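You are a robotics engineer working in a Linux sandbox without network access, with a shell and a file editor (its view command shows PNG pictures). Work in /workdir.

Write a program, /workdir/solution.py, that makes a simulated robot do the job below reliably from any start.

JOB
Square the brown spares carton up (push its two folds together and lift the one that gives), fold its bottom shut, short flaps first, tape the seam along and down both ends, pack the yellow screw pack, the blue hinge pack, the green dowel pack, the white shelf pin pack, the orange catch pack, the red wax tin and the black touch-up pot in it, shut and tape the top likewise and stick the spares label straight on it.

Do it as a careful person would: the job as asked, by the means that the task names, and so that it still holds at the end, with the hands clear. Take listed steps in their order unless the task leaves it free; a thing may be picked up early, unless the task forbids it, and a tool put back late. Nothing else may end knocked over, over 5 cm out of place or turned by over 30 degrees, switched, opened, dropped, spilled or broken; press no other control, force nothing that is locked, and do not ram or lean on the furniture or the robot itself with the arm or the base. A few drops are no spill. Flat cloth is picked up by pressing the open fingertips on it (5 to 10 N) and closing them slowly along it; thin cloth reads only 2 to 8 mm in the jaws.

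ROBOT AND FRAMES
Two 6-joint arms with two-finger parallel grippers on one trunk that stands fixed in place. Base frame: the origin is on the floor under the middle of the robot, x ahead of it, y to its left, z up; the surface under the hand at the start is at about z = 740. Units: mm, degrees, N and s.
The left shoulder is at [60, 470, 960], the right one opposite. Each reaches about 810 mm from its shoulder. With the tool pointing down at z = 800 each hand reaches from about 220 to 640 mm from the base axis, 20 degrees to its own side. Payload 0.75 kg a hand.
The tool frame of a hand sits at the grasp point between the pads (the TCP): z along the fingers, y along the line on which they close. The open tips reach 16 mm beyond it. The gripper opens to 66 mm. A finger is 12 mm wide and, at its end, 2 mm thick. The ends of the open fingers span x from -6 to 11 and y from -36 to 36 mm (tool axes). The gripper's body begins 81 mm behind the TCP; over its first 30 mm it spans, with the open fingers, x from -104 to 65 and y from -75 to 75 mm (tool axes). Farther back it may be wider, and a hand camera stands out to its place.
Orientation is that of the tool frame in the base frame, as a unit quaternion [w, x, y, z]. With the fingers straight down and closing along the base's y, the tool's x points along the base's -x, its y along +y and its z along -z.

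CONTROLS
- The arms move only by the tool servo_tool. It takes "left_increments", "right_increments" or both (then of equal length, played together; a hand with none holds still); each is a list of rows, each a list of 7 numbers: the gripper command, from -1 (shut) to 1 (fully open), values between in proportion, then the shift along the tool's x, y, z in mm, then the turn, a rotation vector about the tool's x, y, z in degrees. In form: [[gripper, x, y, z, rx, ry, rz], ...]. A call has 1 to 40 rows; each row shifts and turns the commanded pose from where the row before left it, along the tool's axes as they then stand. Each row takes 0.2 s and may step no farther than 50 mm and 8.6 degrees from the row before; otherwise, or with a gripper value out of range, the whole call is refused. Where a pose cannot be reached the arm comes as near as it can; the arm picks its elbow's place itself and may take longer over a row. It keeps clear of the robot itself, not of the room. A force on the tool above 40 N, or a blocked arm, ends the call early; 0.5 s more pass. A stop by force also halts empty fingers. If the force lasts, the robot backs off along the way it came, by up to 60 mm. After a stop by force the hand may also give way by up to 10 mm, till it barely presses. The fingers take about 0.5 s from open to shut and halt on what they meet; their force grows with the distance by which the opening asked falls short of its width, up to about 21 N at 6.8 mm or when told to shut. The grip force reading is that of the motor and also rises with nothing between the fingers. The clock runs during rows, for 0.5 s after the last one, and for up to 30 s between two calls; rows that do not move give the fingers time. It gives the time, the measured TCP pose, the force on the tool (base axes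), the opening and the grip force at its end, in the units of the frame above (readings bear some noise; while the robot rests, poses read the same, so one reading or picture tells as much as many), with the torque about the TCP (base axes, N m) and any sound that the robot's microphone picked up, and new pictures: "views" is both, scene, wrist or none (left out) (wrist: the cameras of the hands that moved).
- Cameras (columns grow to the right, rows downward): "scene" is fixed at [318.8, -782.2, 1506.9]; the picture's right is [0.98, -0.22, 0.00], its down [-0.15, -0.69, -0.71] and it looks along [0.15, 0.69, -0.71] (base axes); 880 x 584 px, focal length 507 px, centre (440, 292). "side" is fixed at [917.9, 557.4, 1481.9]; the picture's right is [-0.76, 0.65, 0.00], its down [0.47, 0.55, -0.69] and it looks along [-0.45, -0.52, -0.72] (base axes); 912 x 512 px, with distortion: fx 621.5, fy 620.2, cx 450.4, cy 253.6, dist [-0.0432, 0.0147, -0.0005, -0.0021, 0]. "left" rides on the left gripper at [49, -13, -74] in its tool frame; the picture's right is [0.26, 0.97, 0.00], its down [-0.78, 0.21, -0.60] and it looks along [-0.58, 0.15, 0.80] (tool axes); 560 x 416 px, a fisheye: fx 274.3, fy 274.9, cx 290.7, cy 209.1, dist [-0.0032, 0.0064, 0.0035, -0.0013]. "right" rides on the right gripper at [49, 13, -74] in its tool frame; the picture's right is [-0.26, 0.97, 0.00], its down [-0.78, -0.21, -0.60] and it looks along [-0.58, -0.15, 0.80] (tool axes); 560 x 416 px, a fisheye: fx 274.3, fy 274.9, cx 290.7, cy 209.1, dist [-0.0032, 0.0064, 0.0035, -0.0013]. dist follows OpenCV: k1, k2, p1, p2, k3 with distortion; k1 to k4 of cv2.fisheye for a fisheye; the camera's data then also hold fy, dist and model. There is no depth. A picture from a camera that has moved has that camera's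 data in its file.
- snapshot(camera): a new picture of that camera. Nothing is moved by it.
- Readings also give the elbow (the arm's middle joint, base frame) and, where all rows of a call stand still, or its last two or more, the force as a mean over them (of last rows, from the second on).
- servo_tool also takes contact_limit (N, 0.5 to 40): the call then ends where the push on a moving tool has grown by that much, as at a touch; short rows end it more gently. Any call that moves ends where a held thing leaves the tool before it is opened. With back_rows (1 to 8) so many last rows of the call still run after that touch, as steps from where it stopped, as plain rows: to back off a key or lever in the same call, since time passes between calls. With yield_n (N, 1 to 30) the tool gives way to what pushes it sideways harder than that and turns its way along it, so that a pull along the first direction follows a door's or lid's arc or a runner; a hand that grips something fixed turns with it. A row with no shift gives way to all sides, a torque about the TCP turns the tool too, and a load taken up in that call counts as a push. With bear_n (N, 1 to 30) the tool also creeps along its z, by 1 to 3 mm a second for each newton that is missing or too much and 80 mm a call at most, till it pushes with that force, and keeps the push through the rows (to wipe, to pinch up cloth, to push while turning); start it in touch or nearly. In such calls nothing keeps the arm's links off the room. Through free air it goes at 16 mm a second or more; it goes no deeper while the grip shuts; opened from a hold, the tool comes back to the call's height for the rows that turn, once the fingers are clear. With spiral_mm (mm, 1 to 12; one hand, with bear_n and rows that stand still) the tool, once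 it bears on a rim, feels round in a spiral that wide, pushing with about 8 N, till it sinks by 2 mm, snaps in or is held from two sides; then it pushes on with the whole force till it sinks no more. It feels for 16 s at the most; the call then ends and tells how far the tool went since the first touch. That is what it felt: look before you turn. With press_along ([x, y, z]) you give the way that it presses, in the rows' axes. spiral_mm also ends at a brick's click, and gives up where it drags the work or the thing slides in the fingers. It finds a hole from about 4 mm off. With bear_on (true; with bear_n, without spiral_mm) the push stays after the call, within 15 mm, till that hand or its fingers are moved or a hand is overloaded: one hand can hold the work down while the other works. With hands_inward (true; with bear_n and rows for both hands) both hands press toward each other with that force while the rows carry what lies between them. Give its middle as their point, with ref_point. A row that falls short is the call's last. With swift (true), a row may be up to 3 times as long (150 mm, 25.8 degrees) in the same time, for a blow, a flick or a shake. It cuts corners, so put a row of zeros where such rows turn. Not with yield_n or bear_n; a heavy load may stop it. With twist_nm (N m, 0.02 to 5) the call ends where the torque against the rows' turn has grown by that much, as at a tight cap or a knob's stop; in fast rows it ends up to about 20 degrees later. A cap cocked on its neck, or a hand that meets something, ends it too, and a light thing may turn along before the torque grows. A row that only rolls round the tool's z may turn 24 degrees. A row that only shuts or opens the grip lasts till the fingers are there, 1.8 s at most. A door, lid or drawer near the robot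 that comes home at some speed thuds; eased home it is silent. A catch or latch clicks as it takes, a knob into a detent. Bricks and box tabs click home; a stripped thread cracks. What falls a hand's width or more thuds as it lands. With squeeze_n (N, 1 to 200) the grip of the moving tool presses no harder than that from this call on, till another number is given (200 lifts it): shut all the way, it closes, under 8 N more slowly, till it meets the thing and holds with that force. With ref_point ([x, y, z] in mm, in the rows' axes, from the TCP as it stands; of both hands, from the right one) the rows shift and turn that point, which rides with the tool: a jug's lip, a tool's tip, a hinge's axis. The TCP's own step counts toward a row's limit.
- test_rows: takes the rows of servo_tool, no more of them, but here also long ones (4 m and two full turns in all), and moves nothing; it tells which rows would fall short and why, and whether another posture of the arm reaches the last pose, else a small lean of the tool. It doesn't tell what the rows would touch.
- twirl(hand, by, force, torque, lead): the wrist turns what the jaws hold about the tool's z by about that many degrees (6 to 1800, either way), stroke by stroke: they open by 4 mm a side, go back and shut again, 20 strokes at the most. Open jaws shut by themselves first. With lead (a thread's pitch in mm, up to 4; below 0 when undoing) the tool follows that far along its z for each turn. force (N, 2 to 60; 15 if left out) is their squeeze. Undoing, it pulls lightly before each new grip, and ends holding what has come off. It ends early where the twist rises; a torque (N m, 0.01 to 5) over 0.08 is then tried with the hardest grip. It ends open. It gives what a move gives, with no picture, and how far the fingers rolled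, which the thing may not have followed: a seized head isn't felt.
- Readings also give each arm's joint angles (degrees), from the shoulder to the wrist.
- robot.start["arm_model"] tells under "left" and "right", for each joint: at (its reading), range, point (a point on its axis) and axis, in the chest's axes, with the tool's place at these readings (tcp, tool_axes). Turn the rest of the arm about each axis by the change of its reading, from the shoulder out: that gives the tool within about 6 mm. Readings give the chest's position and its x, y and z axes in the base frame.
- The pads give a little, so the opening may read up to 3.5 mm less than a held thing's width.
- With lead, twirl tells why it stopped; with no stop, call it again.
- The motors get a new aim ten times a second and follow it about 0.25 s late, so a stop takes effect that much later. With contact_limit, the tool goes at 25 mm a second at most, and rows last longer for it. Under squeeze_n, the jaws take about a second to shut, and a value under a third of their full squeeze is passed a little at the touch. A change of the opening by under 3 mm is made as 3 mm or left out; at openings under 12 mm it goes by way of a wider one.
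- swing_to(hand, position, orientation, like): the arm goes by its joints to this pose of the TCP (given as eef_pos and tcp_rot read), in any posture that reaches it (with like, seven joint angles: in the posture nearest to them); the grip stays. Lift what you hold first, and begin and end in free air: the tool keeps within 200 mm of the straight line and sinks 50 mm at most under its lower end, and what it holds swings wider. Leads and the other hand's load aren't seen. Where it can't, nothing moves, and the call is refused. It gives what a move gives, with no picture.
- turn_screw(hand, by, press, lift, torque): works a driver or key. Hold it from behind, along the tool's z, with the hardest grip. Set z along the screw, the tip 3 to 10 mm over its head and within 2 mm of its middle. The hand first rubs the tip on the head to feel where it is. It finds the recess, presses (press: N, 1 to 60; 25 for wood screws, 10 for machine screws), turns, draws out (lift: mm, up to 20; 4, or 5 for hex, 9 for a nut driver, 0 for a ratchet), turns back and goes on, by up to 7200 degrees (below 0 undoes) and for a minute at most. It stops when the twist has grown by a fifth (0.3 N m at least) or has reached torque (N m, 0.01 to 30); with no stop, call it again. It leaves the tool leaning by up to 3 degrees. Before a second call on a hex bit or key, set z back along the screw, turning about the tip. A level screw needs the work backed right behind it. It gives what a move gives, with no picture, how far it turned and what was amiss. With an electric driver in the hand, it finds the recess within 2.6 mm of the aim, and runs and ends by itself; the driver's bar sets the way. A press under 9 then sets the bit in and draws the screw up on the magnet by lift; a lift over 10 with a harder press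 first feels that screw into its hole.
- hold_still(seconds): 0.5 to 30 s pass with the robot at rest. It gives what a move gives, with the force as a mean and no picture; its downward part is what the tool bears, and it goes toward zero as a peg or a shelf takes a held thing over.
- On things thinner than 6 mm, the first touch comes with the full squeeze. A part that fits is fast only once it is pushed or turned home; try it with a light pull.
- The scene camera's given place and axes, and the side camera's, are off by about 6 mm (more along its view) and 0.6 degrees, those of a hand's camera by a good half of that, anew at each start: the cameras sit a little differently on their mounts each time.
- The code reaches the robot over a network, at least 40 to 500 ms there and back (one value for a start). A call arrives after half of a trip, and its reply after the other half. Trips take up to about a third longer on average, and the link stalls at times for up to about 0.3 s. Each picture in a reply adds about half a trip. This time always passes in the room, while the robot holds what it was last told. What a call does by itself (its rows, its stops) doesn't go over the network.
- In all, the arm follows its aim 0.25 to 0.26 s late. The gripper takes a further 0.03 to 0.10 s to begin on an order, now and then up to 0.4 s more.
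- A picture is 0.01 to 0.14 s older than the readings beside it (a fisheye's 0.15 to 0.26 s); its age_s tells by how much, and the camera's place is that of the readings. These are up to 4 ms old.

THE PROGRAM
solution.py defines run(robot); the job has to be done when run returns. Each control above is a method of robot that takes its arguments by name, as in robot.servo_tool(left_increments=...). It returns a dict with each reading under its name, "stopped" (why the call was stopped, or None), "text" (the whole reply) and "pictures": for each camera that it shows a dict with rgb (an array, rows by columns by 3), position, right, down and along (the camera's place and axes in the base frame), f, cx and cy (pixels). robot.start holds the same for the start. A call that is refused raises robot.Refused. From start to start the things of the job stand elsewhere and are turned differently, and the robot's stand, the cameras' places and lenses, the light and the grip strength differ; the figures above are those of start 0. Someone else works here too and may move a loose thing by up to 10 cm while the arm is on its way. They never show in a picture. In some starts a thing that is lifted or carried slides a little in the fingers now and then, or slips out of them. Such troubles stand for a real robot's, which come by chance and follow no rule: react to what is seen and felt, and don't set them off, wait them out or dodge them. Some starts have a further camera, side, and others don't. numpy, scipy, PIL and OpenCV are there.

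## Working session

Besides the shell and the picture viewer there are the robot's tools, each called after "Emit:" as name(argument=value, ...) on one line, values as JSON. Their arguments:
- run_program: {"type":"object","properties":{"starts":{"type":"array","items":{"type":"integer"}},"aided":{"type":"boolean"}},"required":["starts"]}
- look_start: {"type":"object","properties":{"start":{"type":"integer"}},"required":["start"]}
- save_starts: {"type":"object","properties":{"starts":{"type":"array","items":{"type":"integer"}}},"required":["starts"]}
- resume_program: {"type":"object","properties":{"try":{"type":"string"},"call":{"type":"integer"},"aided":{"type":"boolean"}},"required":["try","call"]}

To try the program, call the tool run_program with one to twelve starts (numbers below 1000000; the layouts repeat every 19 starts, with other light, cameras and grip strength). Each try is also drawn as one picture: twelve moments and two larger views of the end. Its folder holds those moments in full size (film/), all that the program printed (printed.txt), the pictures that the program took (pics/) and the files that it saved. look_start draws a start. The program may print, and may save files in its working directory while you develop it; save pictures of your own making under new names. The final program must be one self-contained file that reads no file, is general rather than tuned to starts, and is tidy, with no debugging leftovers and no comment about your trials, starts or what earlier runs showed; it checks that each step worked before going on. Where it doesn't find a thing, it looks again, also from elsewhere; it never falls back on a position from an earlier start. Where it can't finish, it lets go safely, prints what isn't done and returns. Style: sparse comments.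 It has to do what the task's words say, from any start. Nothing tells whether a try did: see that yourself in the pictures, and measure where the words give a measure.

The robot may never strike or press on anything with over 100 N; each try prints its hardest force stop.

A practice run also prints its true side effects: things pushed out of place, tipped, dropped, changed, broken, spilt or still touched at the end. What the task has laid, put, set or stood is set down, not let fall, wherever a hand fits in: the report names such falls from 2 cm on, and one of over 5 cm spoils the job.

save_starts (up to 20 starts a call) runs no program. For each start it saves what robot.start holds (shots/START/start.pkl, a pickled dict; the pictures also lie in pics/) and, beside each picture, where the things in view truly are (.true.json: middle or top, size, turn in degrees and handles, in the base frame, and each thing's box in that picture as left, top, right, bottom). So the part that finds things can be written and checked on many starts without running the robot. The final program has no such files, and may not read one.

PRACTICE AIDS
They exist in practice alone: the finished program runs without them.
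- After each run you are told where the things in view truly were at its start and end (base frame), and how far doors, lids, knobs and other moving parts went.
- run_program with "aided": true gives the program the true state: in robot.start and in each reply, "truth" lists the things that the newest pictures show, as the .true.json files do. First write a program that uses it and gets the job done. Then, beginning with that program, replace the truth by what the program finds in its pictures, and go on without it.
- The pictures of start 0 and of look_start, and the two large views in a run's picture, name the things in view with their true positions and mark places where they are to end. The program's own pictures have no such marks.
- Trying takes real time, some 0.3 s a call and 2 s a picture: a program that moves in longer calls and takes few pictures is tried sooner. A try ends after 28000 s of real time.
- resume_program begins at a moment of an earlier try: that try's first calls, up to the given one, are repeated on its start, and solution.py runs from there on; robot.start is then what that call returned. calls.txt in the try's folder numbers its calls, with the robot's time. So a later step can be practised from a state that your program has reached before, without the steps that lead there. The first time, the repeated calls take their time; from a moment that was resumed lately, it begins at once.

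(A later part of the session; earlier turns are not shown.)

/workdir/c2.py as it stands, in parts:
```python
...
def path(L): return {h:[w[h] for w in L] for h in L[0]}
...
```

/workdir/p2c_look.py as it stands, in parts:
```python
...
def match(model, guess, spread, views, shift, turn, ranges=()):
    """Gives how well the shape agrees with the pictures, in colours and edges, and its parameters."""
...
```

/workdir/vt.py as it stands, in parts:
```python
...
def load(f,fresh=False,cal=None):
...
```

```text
truly, parts that move: brown spares carton back wall turns from 90 (shut) to 0 (open) degrees: 178 at the start, 45 to 178 on the way, 90.3 at the end; brown spares carton back bottom flap turns from 90 (shut) to 0 (open) degrees: 0 at the start, -0.1 to 90.3 on the way, 90 at the end; brown spares carton right wall turns from 90 (shut) to 0 (open) degrees: 2 at the start, 2 to 135 on the way, 89.7 at the end; brown spares carton front bottom flap turns from 90 (shut) to 0 (open) degrees: 0 at the start, -0.8 to 90.3 on the way, 90 at the end; brown spares carton right bottom flap turns from 90 (shut) to 0 (open) degrees: -0 at the start, -0.8 to 140.7 on the way, 89.7 at the end; brown spares carton left bottom flap turns from 90 (shut) to 0 (open) degrees: 0 at the start, 0 to 140.5 on the way, 89.7 at the end; brown spares carton left wall turns from 90 (shut) to 0 (open) degrees: 2 at the start, 2 to 93.4 on the way, 89.7 at the end; brown spares carton left top flap turns from 90 (shut) to 0 (open) degrees: 0 at the start, -86.8 to 135.2 on the way, 90 at the end

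start 486833: the program ran to its end; ended at 1487 s after 656 calls; force stops 0; side effects: none; picture: runs/080_start486833/film.png
truly, at the start (base frame, mm): brown spares carton middle [419.0, 47.0, 742.0], turned -92.0 degrees; yellow screw pack middle [340.0, 250.0, 766.0], turned -86.0 degrees; brown spares carton inside top [374.0, 48.0, 828.0], turned -92.0 degrees; blue hinge pack middle [340.0, 350.0, 762.0], turned -93.0 degrees; green dowel pack middle [420.0, 250.0, 769.0], turned -95.0 degrees; white shelf pin pack middle [420.0, 350.0, 764.0], turned -84.0 degrees; orange catch pack middle [500.0, 250.0, 763.0], turned -88.0 degrees; red wax tin middle [505.0, 350.0, 761.0], turned -90.0 degrees; black touch-up pot middle [580.0, 255.0, 769.0], turned -90.0 degrees; spares label middle [506.0, -473.0, 824.0], turned -81.0 degrees; brown spares carton back bottom flap middle [319.0, -119.0, 752.0], turned to 0.0 degrees (shut 90.0, open 0.0); brown spares carton back wall middle [413.0, -123.0, 752.0], turned to 178.0 degrees (shut 90.0, open 0.0); brown spares carton front bottom flap middle [325.0, 50.0, 742.0], turned to 0.0 degrees (shut 90.0, open 0.0); brown spares carton left bottom flap middle [331.0, 85.0, 749.0], turned to 0.0 degrees (shut 90.0, open 0.0); brown spares carton left wall middle [420.0, 82.0, 749.0], turned to 2.0 degrees (shut 90.0, open 0.0); spares board middle [460.0, 300.0, 744.0], turned -90.0 degrees
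truly, at the end (base frame, mm): brown spares carton middle [395.0, -46.0, 792.0], turned -28.0 degrees; spares label middle [373.0, -87.0, 845.0], turned -118.0 degrees; brown spares carton back top flap middle [335.0, -162.0, 843.0], turned to 90.1 degrees (shut 90.0, open 0.0); spares board middle [460.0, 300.0, 744.0], turned -90.0 degrees; brown spares carton back wall middle [315.0, -200.0, 792.0], turned to 90.1 degrees (shut 90.0, open 0.0); label feeder middle [532.0, -469.0, 786.0], turned -81.0 degrees; red carton tape gun middle [490.0, -335.0, 778.0], turned 11.0 degrees; tape gun board middle [499.0, -403.0, 744.0], turned -81.0 degrees; brown spares carton right top flap middle [425.0, -160.0, 839.0], turned to 90.0 degrees (shut 90.0, open 0.0); orange work shirt middle [423.0, 630.0, 751.0], its own corners (two of the hem, then the upper outer ends) [[580.0, 676.0, 748.0], [580.0, 584.0, 750.0], [478.0, 530.0, 750.0], [478.0, 731.0, 750.0]], the middle of its top edge [606.0, 630.0, 742.0], 29% lying open; brown spares carton right wall middle [463.0, -180.0, 792.0], turned to 89.9 degrees (shut 90.0, open 0.0); brown spares carton left top flap middle [286.0, -87.0, 839.0], turned to 90.0 degrees (shut 90.0, open 0.0); brown spares carton front top flap middle [375.0, -84.0, 843.0], turned to 90.2 degrees (shut 90.0, open 0.0)
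truly, parts that move: brown spares carton back bottom flap turns from 90 (shut) to 0 (open) degrees: 0 at the start, -1.6 to 90.3 on the way, 90 at the end; brown spares carton back wall turns from 90 (shut) to 0 (open) degrees: 178 at the start, 45 to 178 on the way, 90.1 at the end; brown spares carton front bottom flap turns from 90 (shut) to 0 (open) degrees: 0 at the start, -4.7 to 90.3 on the way, 90 at the end; brown spares carton left bottom flap turns from 90 (shut) to 0 (open) degrees: 0 at the start, 0 to 140.6 on the way, 89.7 at the end; brown spares carton left wall turns from 90 (shut) to 0 (open) degrees: 2 at the start, 2 to 93.3 on the way, 89.9 at the end; brown spares carton left top flap turns from 90 (shut) to 0 (open) degrees: 0 at the start, -86.5 to 135.2 on the way, 90 at the end; brown spares carton front top flap turns from 90 (shut) to 0 (open) degrees: 0 at the start, -91.9 to 90.3 on the way, 90.2 at the end; brown spares carton back top flap turns from 90 (shut) to 0 (open) degrees: 0 at the start, -91.9 to 90.3 on the way, 90.1 at the end
Trouble: stopped in row 6 (left hand): the held thing left the tool; the commanded pose is now the measured one.

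start 200631: the program ran to its end; ended at 1539 s after 693 calls; force stops 0; side effects: none; picture: runs/080_start200631/film.png
truly, at the start (base frame, mm): brown spares carton middle [442.0, 68.0, 742.0], turned -91.0 degrees; yellow screw pack middle [336.0, 259.0, 766.0], turned -87.0 degrees; brown spares carton inside top [398.0, 69.0, 828.0], turned -91.0 degrees; blue hinge pack middle [337.0, 359.0, 762.0], turned -94.0 degrees; green dowel pack middle [416.0, 258.0, 769.0], turned -96.0 degrees; white shelf pin pack middle [417.0, 358.0, 764.0], turned -85.0 degrees; orange catch pack middle [496.0, 257.0, 763.0], turned -89.0 degrees; red wax tin middle [502.0, 356.0, 761.0], turned -91.0 degrees; black touch-up pot middle [576.0, 260.0, 769.0], turned -91.0 degrees; spares label middle [510.0, -480.0, 824.0], turned -90.0 degrees; brown spares carton front bottom flap middle [348.0, 69.0, 742.0], turned to 0.0 degrees (shut 90.0, open 0.0); brown spares carton back bottom flap middle [346.0, -100.0, 752.0], turned to 0.0 degrees (shut 90.0, open 0.0); brown spares carton left bottom flap middle [353.0, 104.0, 749.0], turned to 0.0 degrees (shut 90.0, open 0.0); spares board middle [456.0, 307.0, 744.0], turned -91.0 degrees; brown spares carton right bottom flap middle [349.0, -136.0, 745.0], turned to -0.0 degrees (shut 90.0, open 0.0); brown spares carton back wall middle [440.0, -102.0, 752.0], turned to 178.0 degrees (shut 90.0, open 0.0)
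truly, at the end (base frame, mm): brown spares carton middle [400.0, -47.0, 792.0], turned -29.0 degrees; spares label middle [376.0, -90.0, 845.0], turned -120.0 degrees; brown spares carton back top flap middle [337.0, -162.0, 843.0], turned to 90.1 degrees (shut 90.0, open 0.0); spares board middle [456.0, 307.0, 744.0], turned -91.0 degrees; brown spares carton back wall middle [317.0, -200.0, 792.0], turned to 90.2 degrees (shut 90.0, open 0.0); label feeder middle [536.0, -480.0, 786.0], turned -90.0 degrees; brown spares carton right top flap middle [427.0, -161.0, 839.0], turned to 89.9 degrees (shut 90.0, open 0.0); tape gun board middle [515.0, -410.0, 744.0], turned -90.0 degrees; red carton tape gun middle [520.0, -344.0, 778.0], turned 1.0 degrees; orange work shirt middle [423.0, 630.0, 751.0], its own corners (two of the hem, then the upper outer ends) [[581.0, 675.0, 748.0], [581.0, 583.0, 750.0], [478.0, 530.0, 750.0], [478.0, 731.0, 750.0]], the middle of its top edge [606.0, 630.0, 742.0], 29% lying open; brown spares carton right wall middle [465.0, -182.0, 792.0], turned to 89.8 degrees (shut 90.0, open 0.0); brown spares carton left top flap middle [289.0, -86.0, 839.0], turned to 89.9 degrees (shut 90.0, open 0.0); brown spares carton front top flap middle [379.0, -85.0, 843.0], turned to 90.2 degrees (shut 90.0, open 0.0)
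truly, parts that move: brown spares carton front bottom flap turns from 90 (shut) to 0 (open) degrees: 0 at the start, -0.7 to 90.3 on the way, 90 at the end; brown spares carton back bottom flap turns from 90 (shut) to 0 (open) degrees: 0 at the start, 0 to 90.3 on the way, 90 at the end; brown spares carton left bottom flap turns from 90 (shut) to 0 (open) degrees: 0 at the start, -1.1 to 140.8 on the way, 89.7 at the end; brown spares carton right bottom flap turns from 90 (shut) to 0 (open) degrees: -0 at the start, -0.3 to 140.7 on the way, 89.7 at the end; brown spares carton back wall turns from 90 (shut) to 0 (open) degrees: 178 at the start, 45.7 to 178 on the way, 90.2 at the end; brown spares carton left wall turns from 90 (shut) to 0 (open) degrees: 2 at the start, 2 to 92.1 on the way, 89.8 at the end; brown spares carton left top flap turns from 90 (shut) to 0 (open) degrees: 0 at the start, -88.1 to 135.2 on the way, 89.9 at the end; brown spares carton front top flap turns from 90 (shut) to 0 (open) degrees: 0 at the start, -89.4 to 90.3 on the way, 90.2 at the end
Trouble: the fold did not give.

start 950630: the program ran to its end; ended at 1476 s after 629 calls; force stops 0; side effects: none; picture: runs/080_start950630/film.png
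truly, at the start (base frame, mm): brown spares carton middle [455.0, 18.0, 742.0], turned -92.0 degrees; yellow screw pack middle [612.0, 329.0, 766.0], turned 90.0 degrees; brown spares carton inside top [411.0, 19.0, 828.0], turned -92.0 degrees; blue hinge pack middle [606.0, 229.0, 762.0], turned 83.0 degrees; green dowel pack middle [532.0, 334.0, 769.0], turned 81.0 degrees; white shelf pin pack middle [526.0, 234.0, 764.0], turned 92.0 degrees; orange catch pack middle [452.0, 339.0, 763.0], turned 88.0 degrees; red wax tin middle [441.0, 240.0, 761.0], turned 86.0 degrees; black touch-up pot middle [372.0, 339.0, 769.0], turned 86.0 degrees; spares label middle [447.0, -498.0, 824.0], turned -85.0 degrees; spares board middle [489.0, 287.0, 744.0], turned 86.0 degrees; brown spares carton back bottom flap middle [355.0, -149.0, 752.0], turned to 0.0 degrees (shut 90.0, open 0.0); brown spares carton left bottom flap middle [367.0, 56.0, 749.0], turned to 0.0 degrees (shut 90.0, open 0.0); brown spares carton front bottom flap middle [361.0, 21.0, 742.0], turned to 0.0 degrees (shut 90.0, open 0.0); brown spares carton right bottom flap middle [358.0, -184.0, 745.0], turned to -0.0 degrees (shut 90.0, open 0.0); brown spares carton left wall middle [456.0, 53.0, 749.0], turned to 2.0 degrees (shut 90.0, open 0.0)
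truly, at the end (base frame, mm): brown spares carton middle [402.0, -55.0, 792.0], turned -28.0 degrees; spares label middle [381.0, -98.0, 845.0], turned -119.0 degrees; label feeder middle [473.0, -496.0, 786.0], turned -84.0 degrees; red carton tape gun middle [443.0, -359.0, 778.0], turned 6.0 degrees; tape gun board middle [446.0, -428.0, 744.0], turned -84.0 degrees; brown spares carton back top flap middle [341.0, -170.0, 843.0], turned to 90.1 degrees (shut 90.0, open 0.0); brown spares carton back wall middle [321.0, -208.0, 792.0], turned to 90.1 degrees (shut 90.0, open 0.0); spares board middle [489.0, 287.0, 744.0], turned 86.0 degrees; brown spares carton right top flap middle [431.0, -168.0, 839.0], turned to 90.0 degrees (shut 90.0, open 0.0); orange work shirt middle [423.0, 630.0, 751.0], its own corners (two of the hem, then the upper outer ends) [[581.0, 675.0, 748.0], [581.0, 583.0, 750.0], [478.0, 530.0, 750.0], [478.0, 731.0, 750.0]], the middle of its top edge [606.0, 630.0, 742.0], 29% lying open; brown spares carton right wall middle [469.0, -189.0, 792.0], turned to 89.9 degrees (shut 90.0, open 0.0); brown spares carton left top flap middle [292.0, -94.0, 839.0], turned to 90.0 degrees (shut 90.0, open 0.0); brown spares carton front top flap middle [382.0, -93.0, 843.0], turned to 90.2 degrees (shut 90.0, open 0.0)
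truly, parts that move: brown spares carton back bottom flap turns from 90 (shut) to 0 (open) degrees: 0 at the start, -0.7 to 90.3 on the way, 90 at the end; brown spares carton left bottom flap turns from 90 (shut) to 0 (open) degrees: 0 at the start, 0 to 140.7 on the way, 89.7 at the end; brown spares carton front bottom flap turns from 90 (shut) to 0 (open) degrees: 0 at the start, -0.7 to 90.3 on the way, 90 at the end; brown spares carton right bottom flap turns from 90 (shut) to 0 (open) degrees: -0 at the start, -3.3 to 140.5 on the way, 89.7 at the end; brown spares carton left wall turns from 90 (shut) to 0 (open) degrees: 2 at the start, 2 to 92.1 on the way, 89.9 at the end; brown spares carton left top flap turns from 90 (shut) to 0 (open) degrees: 0 at the start, -86.8 to 135.2 on the way, 90 at the end; brown spares carton front top flap turns from 90 (shut) to 0 (open) degrees: 0 at the start, -88.9 to 90.3 on the way, 90.2 at the end; brown spares carton back wall turns from 90 (shut) to 0 (open) degrees: 178 at the start, 45.5 to 178 on the way, 90.1 at the end
```

```bash
cd /workdir
cmp solution.py old/solution_final_a.py && echo same; ls runs/080_start716551 runs/080_start716551/film; ls runs/080_start716551/pics | wc -l; ls runs/080_start716551/pics | grep -v json | tail -75 | tr '\n' ' '; cat runs/080_start716551/pics/$(ls runs/080_start716551/pics | grep json | tail -1) | head -c 700; grep -n "left the tool" runs/080_*/calls.txt | cut -c1-160
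```

```text
same
runs/080_start716551:
calls.txt
film
film.png
pics
printed.txt
solution.py

runs/080_start716551/film:
00_0s.png
01_92s.png
02_208s.png
03_358s.png
04_523s.png
05_638s.png
06_827s.png
07_1067s.png
08_1158s.png
09_1216s.png
10_1339s.png
11_1449s.png
430
348_side.png 349_scene.png 351_left.png 353_left.png 355_left.png 359_left.png 370_left.png 372_left.png 387_left.png 389_left.png 403_left.png 407_left.png 422_left.png 425_left.png 437_left.png 439_left.png 452_left.png 455_left.png 467_right.png 468_left.png 469_side.png 470_scene.png 472_left.png 473_right.png 474_scene.png 475_side.png 483_right.png 484_left.png 485_side.png 486_scene.png 488_left.png 489_right.png 490_scene.png 491_side.png 502_right.png 503_left.png 504_side.png 505_scene.png 507_left.png 508_right.png 509_scene.png 510_side.png 530_right.png 531_left.png 532_side.png 533_scene.png 535_right.png 538_right.png 539_scene.png 540_side.png 548_right.png 549_scene.png 550_side.png 559_right.png 560_scene.png 561_side.png 572_right.png 573_scene.png 574_side.png 594_right.png 595_left.png 596_side.png 597_scene.png 599_left.png 600_right.png 602_right.png 608_right.png 609_scene.png 610_side.png 616_right.png 645_right.png 646_left.png 647_side.png 648_scene.png 650_right.png {"position": [264.7, -102.3, 1098.1], "right": [-0.0531, 0.9977, 0.0424], "down": [0.7481, 0.0116, 0.6636], "along": [0.6615, 0.067, -0.7469], "f": 274.3, "cx": 290.7, "cy": 209.1, "fy": 274.9, "dist": [-0.0032, 0.0064, 0.0035, -0.0013], "model": "fisheye", "age_s": 0.209}
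```

```bash
cd /workdir && ls && ls runs | tail -15 && cat vt.py && wc solution.py && cmp solution.py old/solution_final_a.py && echo same
```

```text
__pycache__
ba.py
build.py
c2.py
cam.py
core.py
d0.py
d1.py
design.py
devrun.py
dry.py
dry2.py
dx.py
ed.py
exp.py
exp_batch.py
kin.py
lay.py
lays.py
mk.py
old
p1_arm.py
p2_see.py
p2b_shapes.py
p2c_look.py
p3_job.py
p4_run.py
pics
runs
sh.py
shots
show.py
solution.py
start0
t1.py
t10.py
t11.py
t12.py
t13.py
t14.py
t15.py
t16.py
t17.py
t18.py
t19.py
t2.py
t20.py
t21.py
t3.py
t30.py
t31.py
t32.py
t33.py
t34.py
t35.py
t36.py
t37.py
t38.py
t39.py
t4.py
t40.py
t41.py
t42.py
t43.py
t44.py
t45.py
t46.py
t47.py
t48.py
t49.py
t5.py
t50.py
t51.py
t52.py
t53.py
t54.py
t6.py
t7.py
t8.py
t9.py
tools.py
tr.py
v
vt.py
vv.py
079_start203
079_start204
079_start208
080_start18227
080_start200631
080_start228609
080_start271771
080_start312369
080_start349922
080_start486833
080_start510129
080_start716551
080_start912347
080_start950630
080_start955360
"vision test helpers"
import pickle,time,sys,glob,os
for _f in ('p1_arm.py','p2_see.py','p2b_shapes.py','p2c_look.py'): exec(compile(open(_f).read(),_f,'exec'))
np.set_printoptions(precision=1,suppress=True,linewidth=200)
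class Rb: pass
def draw(v,shape,W=400,pad=25):
    E=shape.edges; seen=v.shows(E.mean(1),shape.solids); u=v.pixel(E)
    if seen.sum()<3: lo,hi=np.zeros(2,int),np.array(v.rgb.shape[1::-1])
    else:
        lo,hi=u[seen].reshape(-1,2).min(0)-pad,u[seen].reshape(-1,2).max(0)+pad; c=(lo+hi)/2; r=max((hi-lo)[0],(hi-lo)[1]*4/3)/2; lo,hi=c-[r,r*.75],c+[r,r*.75]
    s=W/(hi[0]-lo[0]); im=cv2.warpAffine((255*(v.rgb[...,::-1]/255.)**0.8).astype(np.uint8),np.array([[s,0,-s*lo[0]],[0,s,-s*lo[1]]]),(W,W*3//4),flags=cv2.INTER_CUBIC)
    for a in (u[seen].mean(1)-lo)*s: cv2.circle(im,(int(a[0]*8),int(a[1]*8)),9,(255,255,0),-1,cv2.LINE_AA,3)
    return im
def sheet(ims,cols,lab=None):
    for i,im in enumerate(ims):
        if lab: cv2.putText(im,str(lab[i]),(3,14),0,0.45,(0,255,255),1)
    while len(ims)%cols: ims.append(ims[0]*0)
    cv2.imwrite('v/a.png',np.vstack([np.hstack(ims[i:i+cols]) for i in range(0,len(ims),cols)]))
def load(f,fresh=False,cal=None):
    d=pickle.load(open(f,'rb')); bot=Rb(); bot.arm={h:Arm(h) for h in HANDS}; bot.left,bot.right=bot.arm.values(); bot.mount,bot.gain=d['mount'],d['gain']
    for h in HANDS: bot.arm[h].offset=d['offset'][h]*(not fresh); bot.arm[h].stand=d.get('stand',np.zeros(6))*(not fresh)
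    if fresh: bot.mount={k:np.zeros(6) for k in bot.mount}; bot.gain={k:np.ones(3) for k in bot.mount}
    cal=os.path.dirname(f)+'/../cal.pkl'
    if not fresh and os.path.exists(cal) and '/062_' in f: bot.left.offset,bot.right.offset,bot.left.stand,bot.mount=pickle.load(open(cal,'rb')); bot.right.stand=bot.left.stand
    views=[]
    for name,raw,arms in d['views']:
        for h,(q,w) in arms.items(): a=bot.arm[h]; a.q,a.width=q,w; a.p,a.R=a.pose(q)
        views.append(View(bot,name,{**raw,'rgb':cv2.imdecode(raw['rgb'],1)}))
    return bot,views,d
def looks(pat,what=None):
    for f in sorted(glob.glob(f'runs/{pat}/looks/*.pkl')):
        if what is None or pickle.load(open(f,'rb'))['what'] in what: yield f
 1591 11004 76974 solution.py
same
```

```bash
cd /workdir && export OMP_NUM_THREADS=1 && cat > chk.py <<'E'
import sys,glob,os,re,cv2,numpy as np
def pics(d):
    out=[]
    for f in sorted(glob.glob(d+'/pics/*.png')):
        m=re.match(r'(\d+)_(\w+)\.png',os.path.basename(f))
        if m: out.append((int(m[1]),m[2],f))
    return sorted(out)
if __name__=='__main__':
    for d in sorted(glob.glob(f'runs/{sys.argv[1]}_start*')):
        p=pics(d); print(d,len(p),''.join({'left':'l','right':'r','side':'s','scene':'C'}[c] for _,c,_ in p))
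E
python chk.py 080; ls runs/080_start716551; cat p4_run.py
```

```text
runs/080_start18227 239 lrCsCsllllllllllrrrrrrrrrrrCrsllrCsCrsllrCslrCsCrsllrCsCrsllrCsCrsllrCsCrsllrCsCrslrrCsCrsllrCsCrslrrCsrCsrCsrCsCrsllrlrCsCrsllrCsCrsllrCsCrsllrCsCrsllrCsCrslllllllllCrslllllllllllllCrsllrCsCrsllrCsCrsllrCsCrslrrCsrCsrCsrCsCrsllrrrCsrCrslr
runs/080_start200631 247 lrCsCsllllllllllrrrrrrrrrrrrClslrCsrClslrCslrCsrClsrClslrCsrClslrCslrCsrClslrCsrClslrCsrClslrCsrClslrCsCrslrrCsrCsrCsrCsrClslrlrCsrClslrCsrClslrCsrClslrCsrClslrCsrClslrCsrClsllllllllllllllllrClslrCsrClslrCsrClslrCsCrslrrCsrCsrCsrCsrClslrrrCsrrClsr
runs/080_start228609 215 lrCsCsllllllllllrrrrrrrrrrrlrCslrCslrCslrCslrCslrCslrCslrCslrCslrCslrCslrCslrCslrCsrrCsrCsrCsrCslrCslrlrCslrCslrCslrCslrCslrCslrCslrCslrCslrCslllllllllllllllllrCslrCslrCslrCslrCslrCslrCsrrCsrCsrCsrCslrCslrrrCsrlrCsr
runs/080_start271771 215 lrCsCsllllllllllrrrrrrrrrrrCrlslrCsCrlslrCslrCsCrlslrCsCrlslrCsCrlslrCsCrlslrCsCrlsrrCsrCsrCsrCsCrlslrlrCsCrlslrCsCrlslrCsCrlslrCsCrlslrCsCrlsllllllllllllllllCrlslrCsCrlslrCsCrlslrCsCrlsrrCsrCsrCsrCsCrlslrrrCsrCrlsr
runs/080_start312369 215 lrCsCsllllllllllrrrrrrrrrrrsCrllrCssCrllrCslrCssCrllrCssCrllrCssCrllrCssCrllrCssCrlrrCsrCsrCsrCssCrllrlrCssCrllrCssCrllrCssCrllrCssCrllrCssCrlllllllllllllllllsCrllrCssCrllrCssCrllrCssCrlrrCsrCsrCsrCssCrllrrrCsrsCrlr
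runs/080_start349922 215 lrCsCsllllllllllrrrrrrrrrrrlrsClrCslrsClrCslrCslrsClrCslrsClrCslrsClrCslrsClrCslrsCrrCsrCsrCsrCslrsClrlrCslrsClrCslrsClrCslrsClrCslrsClrCslrsClllllllllllllllllrsClrCslrsClrCslrsClrCslrsCrrCsrCsrCsrCslrsClrrrCsrlrsCr
runs/080_start486833 223 lrCsCsllllllllllrrrrrrrrrrrrClslrCsrClslrCslrCsrClslrCsrClslrCsrClslrCsrClslrCsrClsrrCsrCsrCsrCsrClslrlrCsrClslrCsrClslrCsrClslrCsrClslrCsrClsllllllllllllllrClsllllllrClslrCsrClslrCsrClslrCsrClsrrCsrCsrCsrCsrClslrrrCsrrClsr
runs/080_start510129 215 lrCsCsllllllllllrrrrrrrrrrrsCrllrCssCrllrCslrCssCrllrCssCrllrCssCrllrCssCrllrCssCrlrrCsrCsrCsrCssCrllrlrCssCrllrCssCrllrCssCrllrCssCrllrCssCrlllllllllllllllllsCrllrCssCrllrCssCrllrCssCrlrrCsrCsrCsrCssCrllrrrCsrsCrlr
runs/080_start716551 215 lrCsCsllllllllllrrrrrrrrrrrrlsClrCsrlsClrCslrCsrlsClrCsrlsClrCsrlsClrCsrlsClrCsrlsCrrCsrCsrCsrCsrlsClrlrCsrlsClrCsrlsClrCsrlsClrCsrlsClrCsrlsCllllllllllllllllrlsClrCsrlsClrCsrlsClrCsrlsCrrCsrCsrCsrCsrlsClrrrCsrrlsCr
runs/080_start912347 223 lrCsCsllllllllllrrrrrrrrrrrlrCslrCslrCslrCslrCslrCslrCslrCslrCslrCslrCslrCslrCsrlCsrrCsrCsrCsrCslrCslrlrCslrCslrCslrCslrCslrCslrCslrCslrCslrCslllllllllllllrCslllllllllrCslrCslrCslrCslrCslrCsrlCsrrCsrCsrCsrCslrCslrrrCsrlrCsr
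runs/080_start950630 219 lrCsCsllllllllllrrrrrrrrrrrCrlslrCsCrlslrCslrCsCrlsCrlslrCsCrlslrCsCrlslrCsCrlslrCsCrlsrrCsrCsrCsrCsCrlslrlrCsCrlslrCsCrlslrCsCrlslrCsCrlslrCsCrlsllllllllllllllllCrlslrCsCrlslrCsCrlslrCsCrlsrrCsrCsrCsrCsCrlslrrrCsrCrlsr
runs/080_start955360 215 lrCsCsllllllllllrrrrrrrrrrrrlsClrCsrlsClrCslrCsrlsClrCsrlsClrCsrlsClrCsrlsClrCsrlsCrrCsrCsrCsrCsrlsClrlrCsrlsClrCsrlsClrCsrlsClrCsrlsClrCsrlsCllllllllllllllllrlsClrCsrlsClrCsrlsClrCsrlsCrrCsrCsrCsrCsrlsClrrrCsrrlsCr
calls.txt
film
film.png
pics
printed.txt
solution.py
# ---------------------------------------------------------------- the job

WORK, TAPING = vec(482, 45, -90), vec(358, -125, -29)  # about where the hands reach best for squaring and for taping
SPARES_AREA = [(x, y) for x in (280, 450, 620) for y in (230, 410)]


def near(P, pose, mm, degrees):
    return norm(P.pose[:2] - pose[:2]) < mm and abs(P.yaw - pose[2]) < degrees


class Job:
    """Each step starts from the carton as last seen and ends with a check, so it can be taken again after a mishap."""

    def __init__(self, robot):
        self.bot, self.carton, self.spares, self.lifted, self.tries = Body(robot), None, {}, None, 0

    def see(self, expected, unsure='', hands=HANDS):
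        self.earlier, self.carton = self.carton, expected
        self.carton = see_carton(self.bot, expected, unsure, hands)
        return self.carton

    def review(self):
        """Finds the carton anew, as expected or else as it was before."""
        for C in (self.carton, self.earlier):
            with suppress(Stuck):
                return self.see(C, 'shear' if C.lying else 'short long')
        raise Stuck('the carton was not found')

    def insist(self, step):
        for self.tries in range(6):
            try:
                if self.tries and self.carton:
                    self.review()
                step()
                return True
            except (Stuck, self.bot.robot.Refused) as why:
                print(f'Trouble: {why}.')
                with suppress(Stuck, self.bot.robot.Refused):
                    let_go(self.bot)
        return False

    def look_around(self):
        views = get_bearings(self.bot)
        self.label = see_label(self.bot, Place((480, -495, 0), FEEDER))
        self.gun = Gun(Place((*self.label.at(-91, 118, 0)[:2], self.label.yaw + 2), HANDLE), self.bot.right)
        self.earlier = self.carton = see_carton(self.bot, Carton((430, 40, -90, 2, 0, 0, 0, 0), 'bottom', True))
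        room = Room(views, self.carton)

        def elbow_room(pose):
            finger = min(norm((Place(pose, HANDLE).at(338, b, 0) - self.gun.place.at(131, 29, 0))) for b in range(-72, 0, 12)) - 55
            return min(room.about(pose, (-121, 305), (-138, 146)), finger, 14) - 0.08 * norm((pose - WORK) * (2, 1, 6))
        self.work = max((WORK + (x, y, yaw) for x in (0, -6) for y in range(-20, 45, 4) for yaw in (0, -2, -4)), key=elbow_room)
        self.inset = X * max(0, room.edge - 255)
        x = max(0, room.edge - 270)
        self.taping = max((TAPING + (x, y, -x / 7) for y in range(-8, 40, 4)), key=lambda pose: min(room.about(pose, (0, 124), (-89, 0)), 16))

    def square(self):
        C = self.carton
        if C.shear < 45:
            C = self.see(C.but(shear=2, short=0, long=0, lying=True)) if self.tries else C
            for _ in range(3):
                if not near(C, self.work, 10, 3):
                    drag(self.bot, C, self.work)
                    C = self.see(C.but(self.work, 2, lying=True))
            C = self.see(square_up(self.bot, C, 2 * min(self.tries, 3)), 'shear')
        check(C.shear >= 45, 'the carton is not square')

    def stand(self):
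        C = self.carton
        if C.lying:
            pose = self.inset + ((360, -25, -90) if C.end == 'top' else (365, 0, -90))
            stand_up(self.bot, C, pose)
            self.see(C.but(pose))

    def short_flaps(self):
        fold_short(self.bot, self.carton)
        check(min(self.see(self.carton.but(short=84), 'short').short) > 60, 'a short flap stands open')

    def to_taping(self):
        bot, C = self.bot, self.carton
        if near(C, self.taping, 20, 8):
            return
        if max(C.long) < 20:
            carry(bot, C, self.taping)
            C = C.but(long=-17 * (C.end == 'top'))
        else:
            if min(C.long) < 35:
                fold_long(bot, C)
                let_go(bot)
                C = self.see(C.but(long=53))
            drag(bot, C, self.taping)
        check(near(self.see(C.but(self.taping)), self.taping, 20, 8), 'the carton is out of place')

    def seal(self):
        bot, gun, shut = self.bot, self.gun, self.carton.but(short=90, long=90)
        begun, tail = gun.begun == shut.end, 46 if self.tries < 3 else 30
        if begun and taped(bot, self.see(shut), tail):
            return
        self.to_taping()
        fold_long(bot, self.carton)
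        C = self.see(self.carton.but(short=90, long=90), 'long' * (not begun), ['right'])
        check(min(C.long) > 70 and near(C, self.taping, 30, 11), 'the carton is not shut in its place')
        take_gun(bot, gun)
        try:
            tape(bot, C, gun)
        finally:
            bot.wait(1)
            if bot.right.width > 15:
                put_gun(bot, C, gun)
        check(taped(bot, self.see(C.but(short=90, long=90)), tail), 'the tape is not all there')

    def turn_over(self):
        pose = vec(425, 0, -92) + self.inset / 2
        for _ in range(3):
            C = self.carton.but(short=90, long=90, lying=False)
            if not self.carton.lying and not near(C, pose, 30, 9):
                drag(self.bot, C, pose)
                self.see(C.but(pose))
        if not self.carton.lying:
            pose = vec(WORK[0], 0, -90)
            lay_down(self.bot, self.carton, pose)
            self.see(self.carton.but(pose, 90, 0, 0, 'top', True))

    def spread(self):
        for pair in ('short', 'long'):
            if max(getattr(self.carton, pair)) > -30:
                spread(self.bot, self.carton, pair == 'short')
                check(max(getattr(self.see(self.carton.but(**{pair: -49}), pair), pair)) < -30, f'a {pair} flap is in the way')

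    def pack(self, name):
        bot, C, later = self.bot, self.carton, list(SPARES)[list(SPARES).index(name) + 1:]
        if self.tries or name not in self.spares:
            target = vec(*((440, 320), (380, 290), (500, 340), (430, 380))[self.tries % 4], BOARD)
            seen = locate_spares(bot, [name, *later], target, SPARES_AREA)
            if name not in seen and self.lifted == name and locate_spares(bot, [name], C.o, [C.o[:2]], FLOOR):
                return
            self.spares.update(seen)
        check(name in self.spares, f'the {name} was not found')
        P = self.spares[name]
        p, R = grasp(name, P)
        P = self.spares[name] = see_spare(bot, name, P, [{'left': (p - 165 * R[:, 2], R, 1)}, *above('left', P.o)])
        self.lifted = name
        pack(bot, C, name, P, {n: Q for n, Q in self.spares.items() if n in later})

    def look_again(self):
        self.see(self.carton)

    def label_place(self):
        return Place((*self.carton.at(0, 40, 0)[:2], self.carton.yaw), RIM['top'] + 2)

    def fetch_label(self):
        try:
            self.label = see_label(self.bot, self.label)
        except Stuck:
            see_label(self.bot, self.label_place())
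            return
        take_label(self.bot, self.label)
        lay_label(self.bot, self.label, self.label_place())

    def press_label(self):
        bot = self.bot
        press_label(bot, self.label_place())
        withdraw(bot, {'left': REST['left']})
        rest(bot)
        C = self.see(self.carton)
        askew = abs(see_label(bot, self.label_place()).yaw - C.yaw)
        withdraw(bot)
        if askew > 5:
            print(f'Not done: the label is {askew:.0f} degrees askew.')

    def plan(self):
        shut = [self.short_flaps, self.to_taping, self.seal]
        return {'square the carton up': [self.look_around, self.square], 'shut and tape its bottom': [self.stand, *shut],
                'turn it over': [self.turn_over, self.stand, self.spread],
                **{f'pack the {name}': [partial(self.pack, name)] for name in SPARES},
                'shut and tape the top': [self.look_again, *shut], 'stick the label on': [self.fetch_label, self.press_label]}


def run(robot):
    job = Job(robot)
    plan = job.plan()
    for what, work in list(plan.items()):
        if not all(map(job.insist, work)):
            print(f'Not done: {", ".join(plan)}.')
            return
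        del plan[what]
```

```bash
cd /workdir && export OMP_NUM_THREADS=1 && cat > chk2.py <<'E'
import sys,json,re
from chk import *
def crop(f,pt,rad,W=330,H=300):
    d=json.load(open(f[:-4]+'.json')); im=cv2.imread(f)
    v=np.array(pt)-d['position']; x,y,z=[v@np.array(d[k]) for k in ('right','down','along')]
    u=np.array([d['cx']+d['f']*x/z,d['cy']+d['f']*y/z]); r=d['f']*rad/z; s=W/2/r
    return cv2.warpAffine(im,np.array([[s,0,W/2-s*u[0]],[0,s,H/2-s*u[1]]]),(W,H),flags=cv2.INTER_CUBIC)
def sheet(ims,cols,lab):
    for im,l in zip(ims,lab): cv2.putText(im,str(l),(3,14),0,0.45,(0,255,255),1)
    while len(ims)%cols: ims.append(ims[0]*0)
    cv2.imwrite('v/a.png',np.vstack([np.hstack(ims[i:i+cols]) for i in range(0,len(ims),cols)]))
def code(p): return ''.join({'left':'l','right':'r','side':'s','scene':'C'}[c] for _,c,_ in p)
if __name__=='__main__':
  run,what=sys.argv[1:3]; ims=[];lab=[]
  for d in sorted(glob.glob(f'runs/{run}_start*')):
    p=pics(d); s=code(p); st=d.split('start')[1]
    if what=='in':
        e=[m.end() for m in re.finditer('l{5,}',s)][-1]
        g=p[e-1:e+4]
        f=[x for x in g if x[1]==sys.argv[3]][-1]
        if sys.argv[3] in('left','right'): ims.append(cv2.resize(cv2.imread(f[2]),(400,297)))
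        else: ims.append(crop(f[2],(400,120,790),330,400,300))
        lab.append(f'{st} {f[0]}')
    if what=='last':
        ims.append(cv2.resize(cv2.imread(p[-1][2]),(400,297))); lab.append(f'{st} {p[-1][0]}')
  sheet(ims,4,lab)
E
python chk2.py 080 in right
```

```text
(no output)
```

View /workdir/v/a.png

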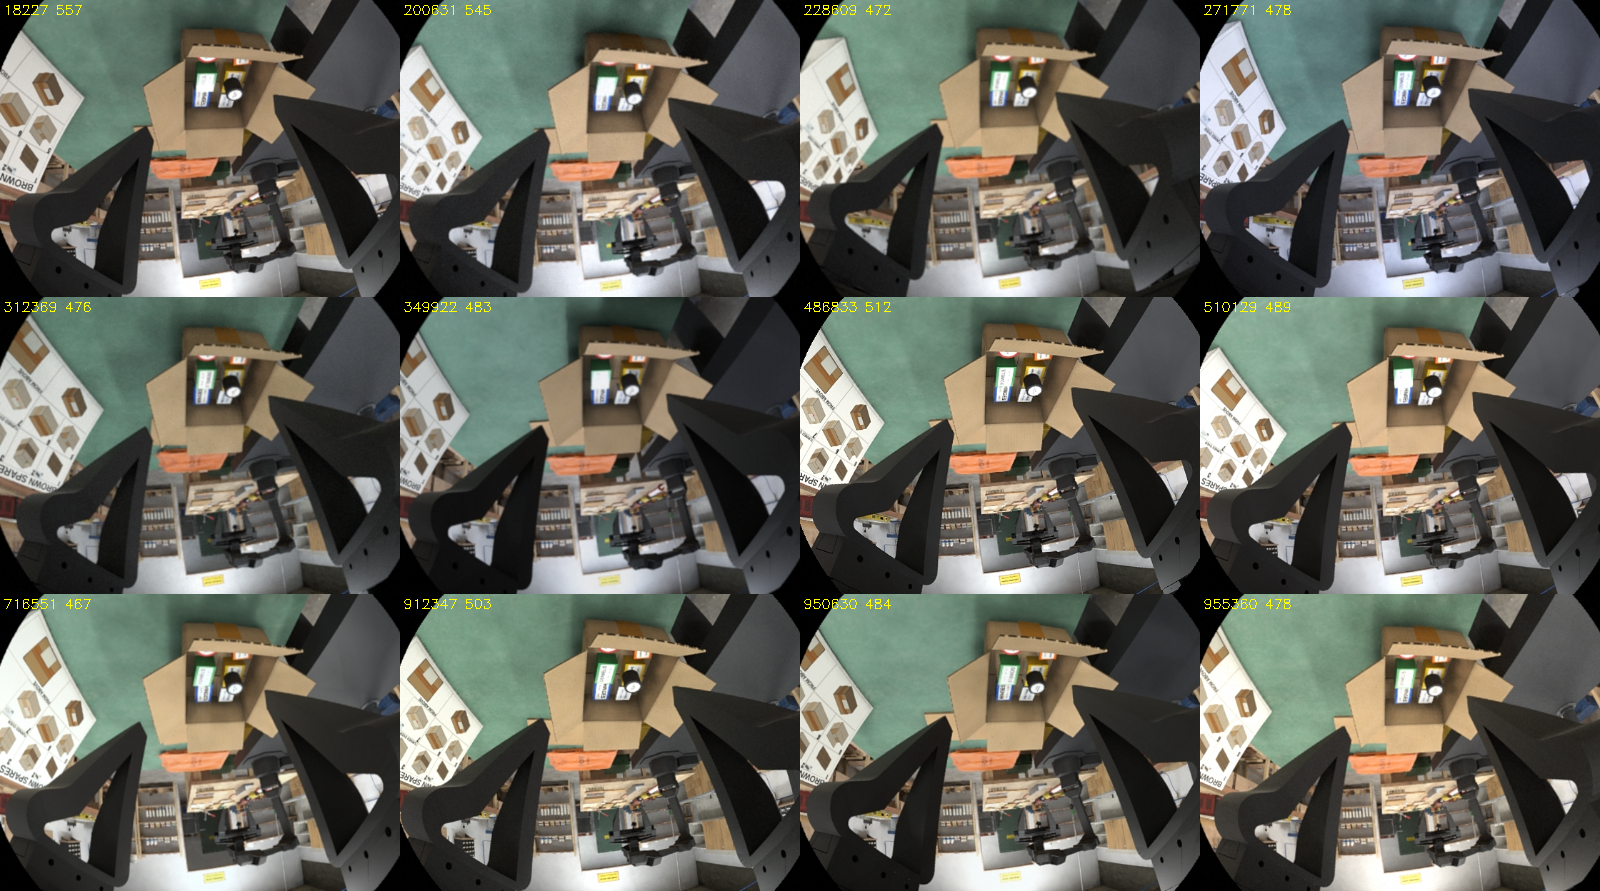

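```bash
cd /workdir && export OMP_NUM_THREADS=1 && cat > chk3.py <<'E'
from chk2 import *
run=sys.argv[1]; ims=[];lab=[]
for d in sorted(glob.glob(f'runs/{run}_start*')):
    p=pics(d); s=code(p); st=d.split('start')[1]
    e=[m.end() for m in re.finditer('l{5,}',s)][-1]
    g=p[e-1:e+4]
    for cam in ('right','left'):
        f=[x for x in g if x[1]==cam][-1]; im=cv2.imread(f[2])
        h=cv2.cvtColor(im,cv2.COLOR_BGR2HSV)
        box=im[25:185,225:385] if cam=='right' else im[10:210,170:370]
        ims.append(cv2.resize(box,(265,265),interpolation=cv2.INTER_CUBIC)); lab.append(f'{st} {cam}')
sheet(ims,6,lab)
E
python chk3.py 080
```

```text
(no output)
```

View /workdir/v/a.png

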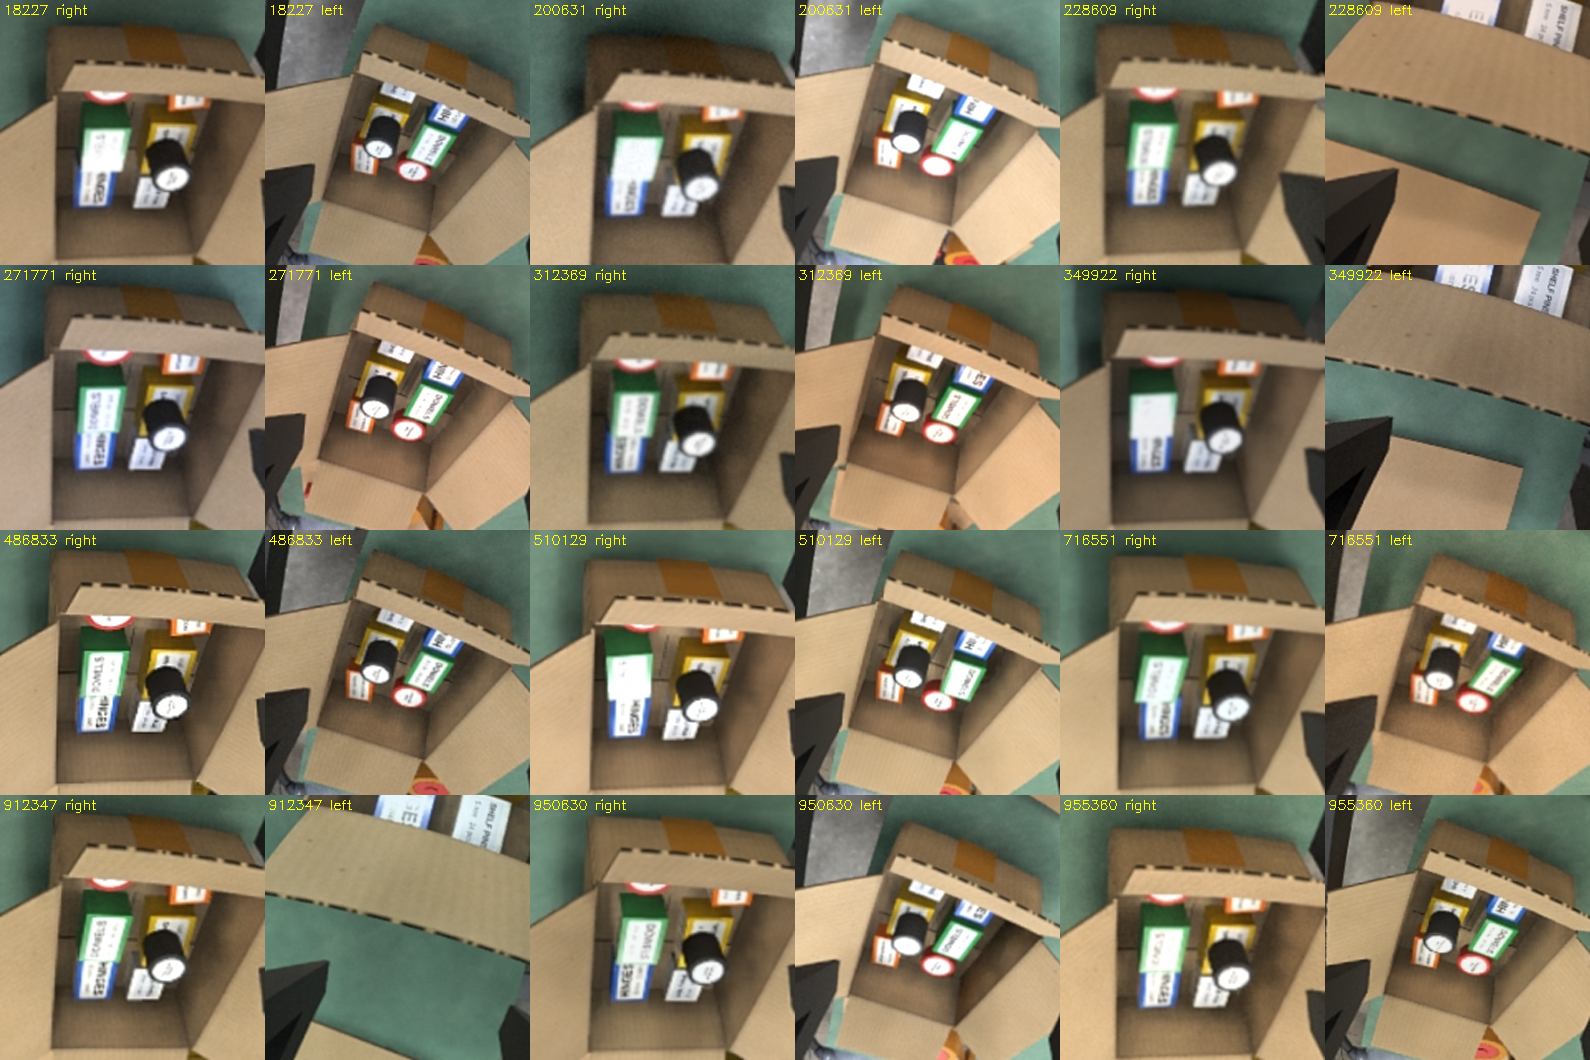

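```bash
cd /workdir && export OMP_NUM_THREADS=1 && cat > chk4.py <<'E'
from chk2 import *
run=sys.argv[1]; ims=[];lab=[]
for d in sorted(glob.glob(f'runs/{run}_start*')):
    p=pics(d); s=code(p); st=d.split('start')[1]
    R=[x for x in p if x[1]=='right']; L=[x for x in p if x[1]=='left']
    for f in (R[-1],R[-2]):
        ims.append(cv2.resize(cv2.imread(f[2])[0:330,110:470],(265,243),interpolation=cv2.INTER_AREA)); lab.append(f'{st} {f[0]}')
sheet(ims,6,lab)
E
python chk4.py 080
```

```text
(no output)
```

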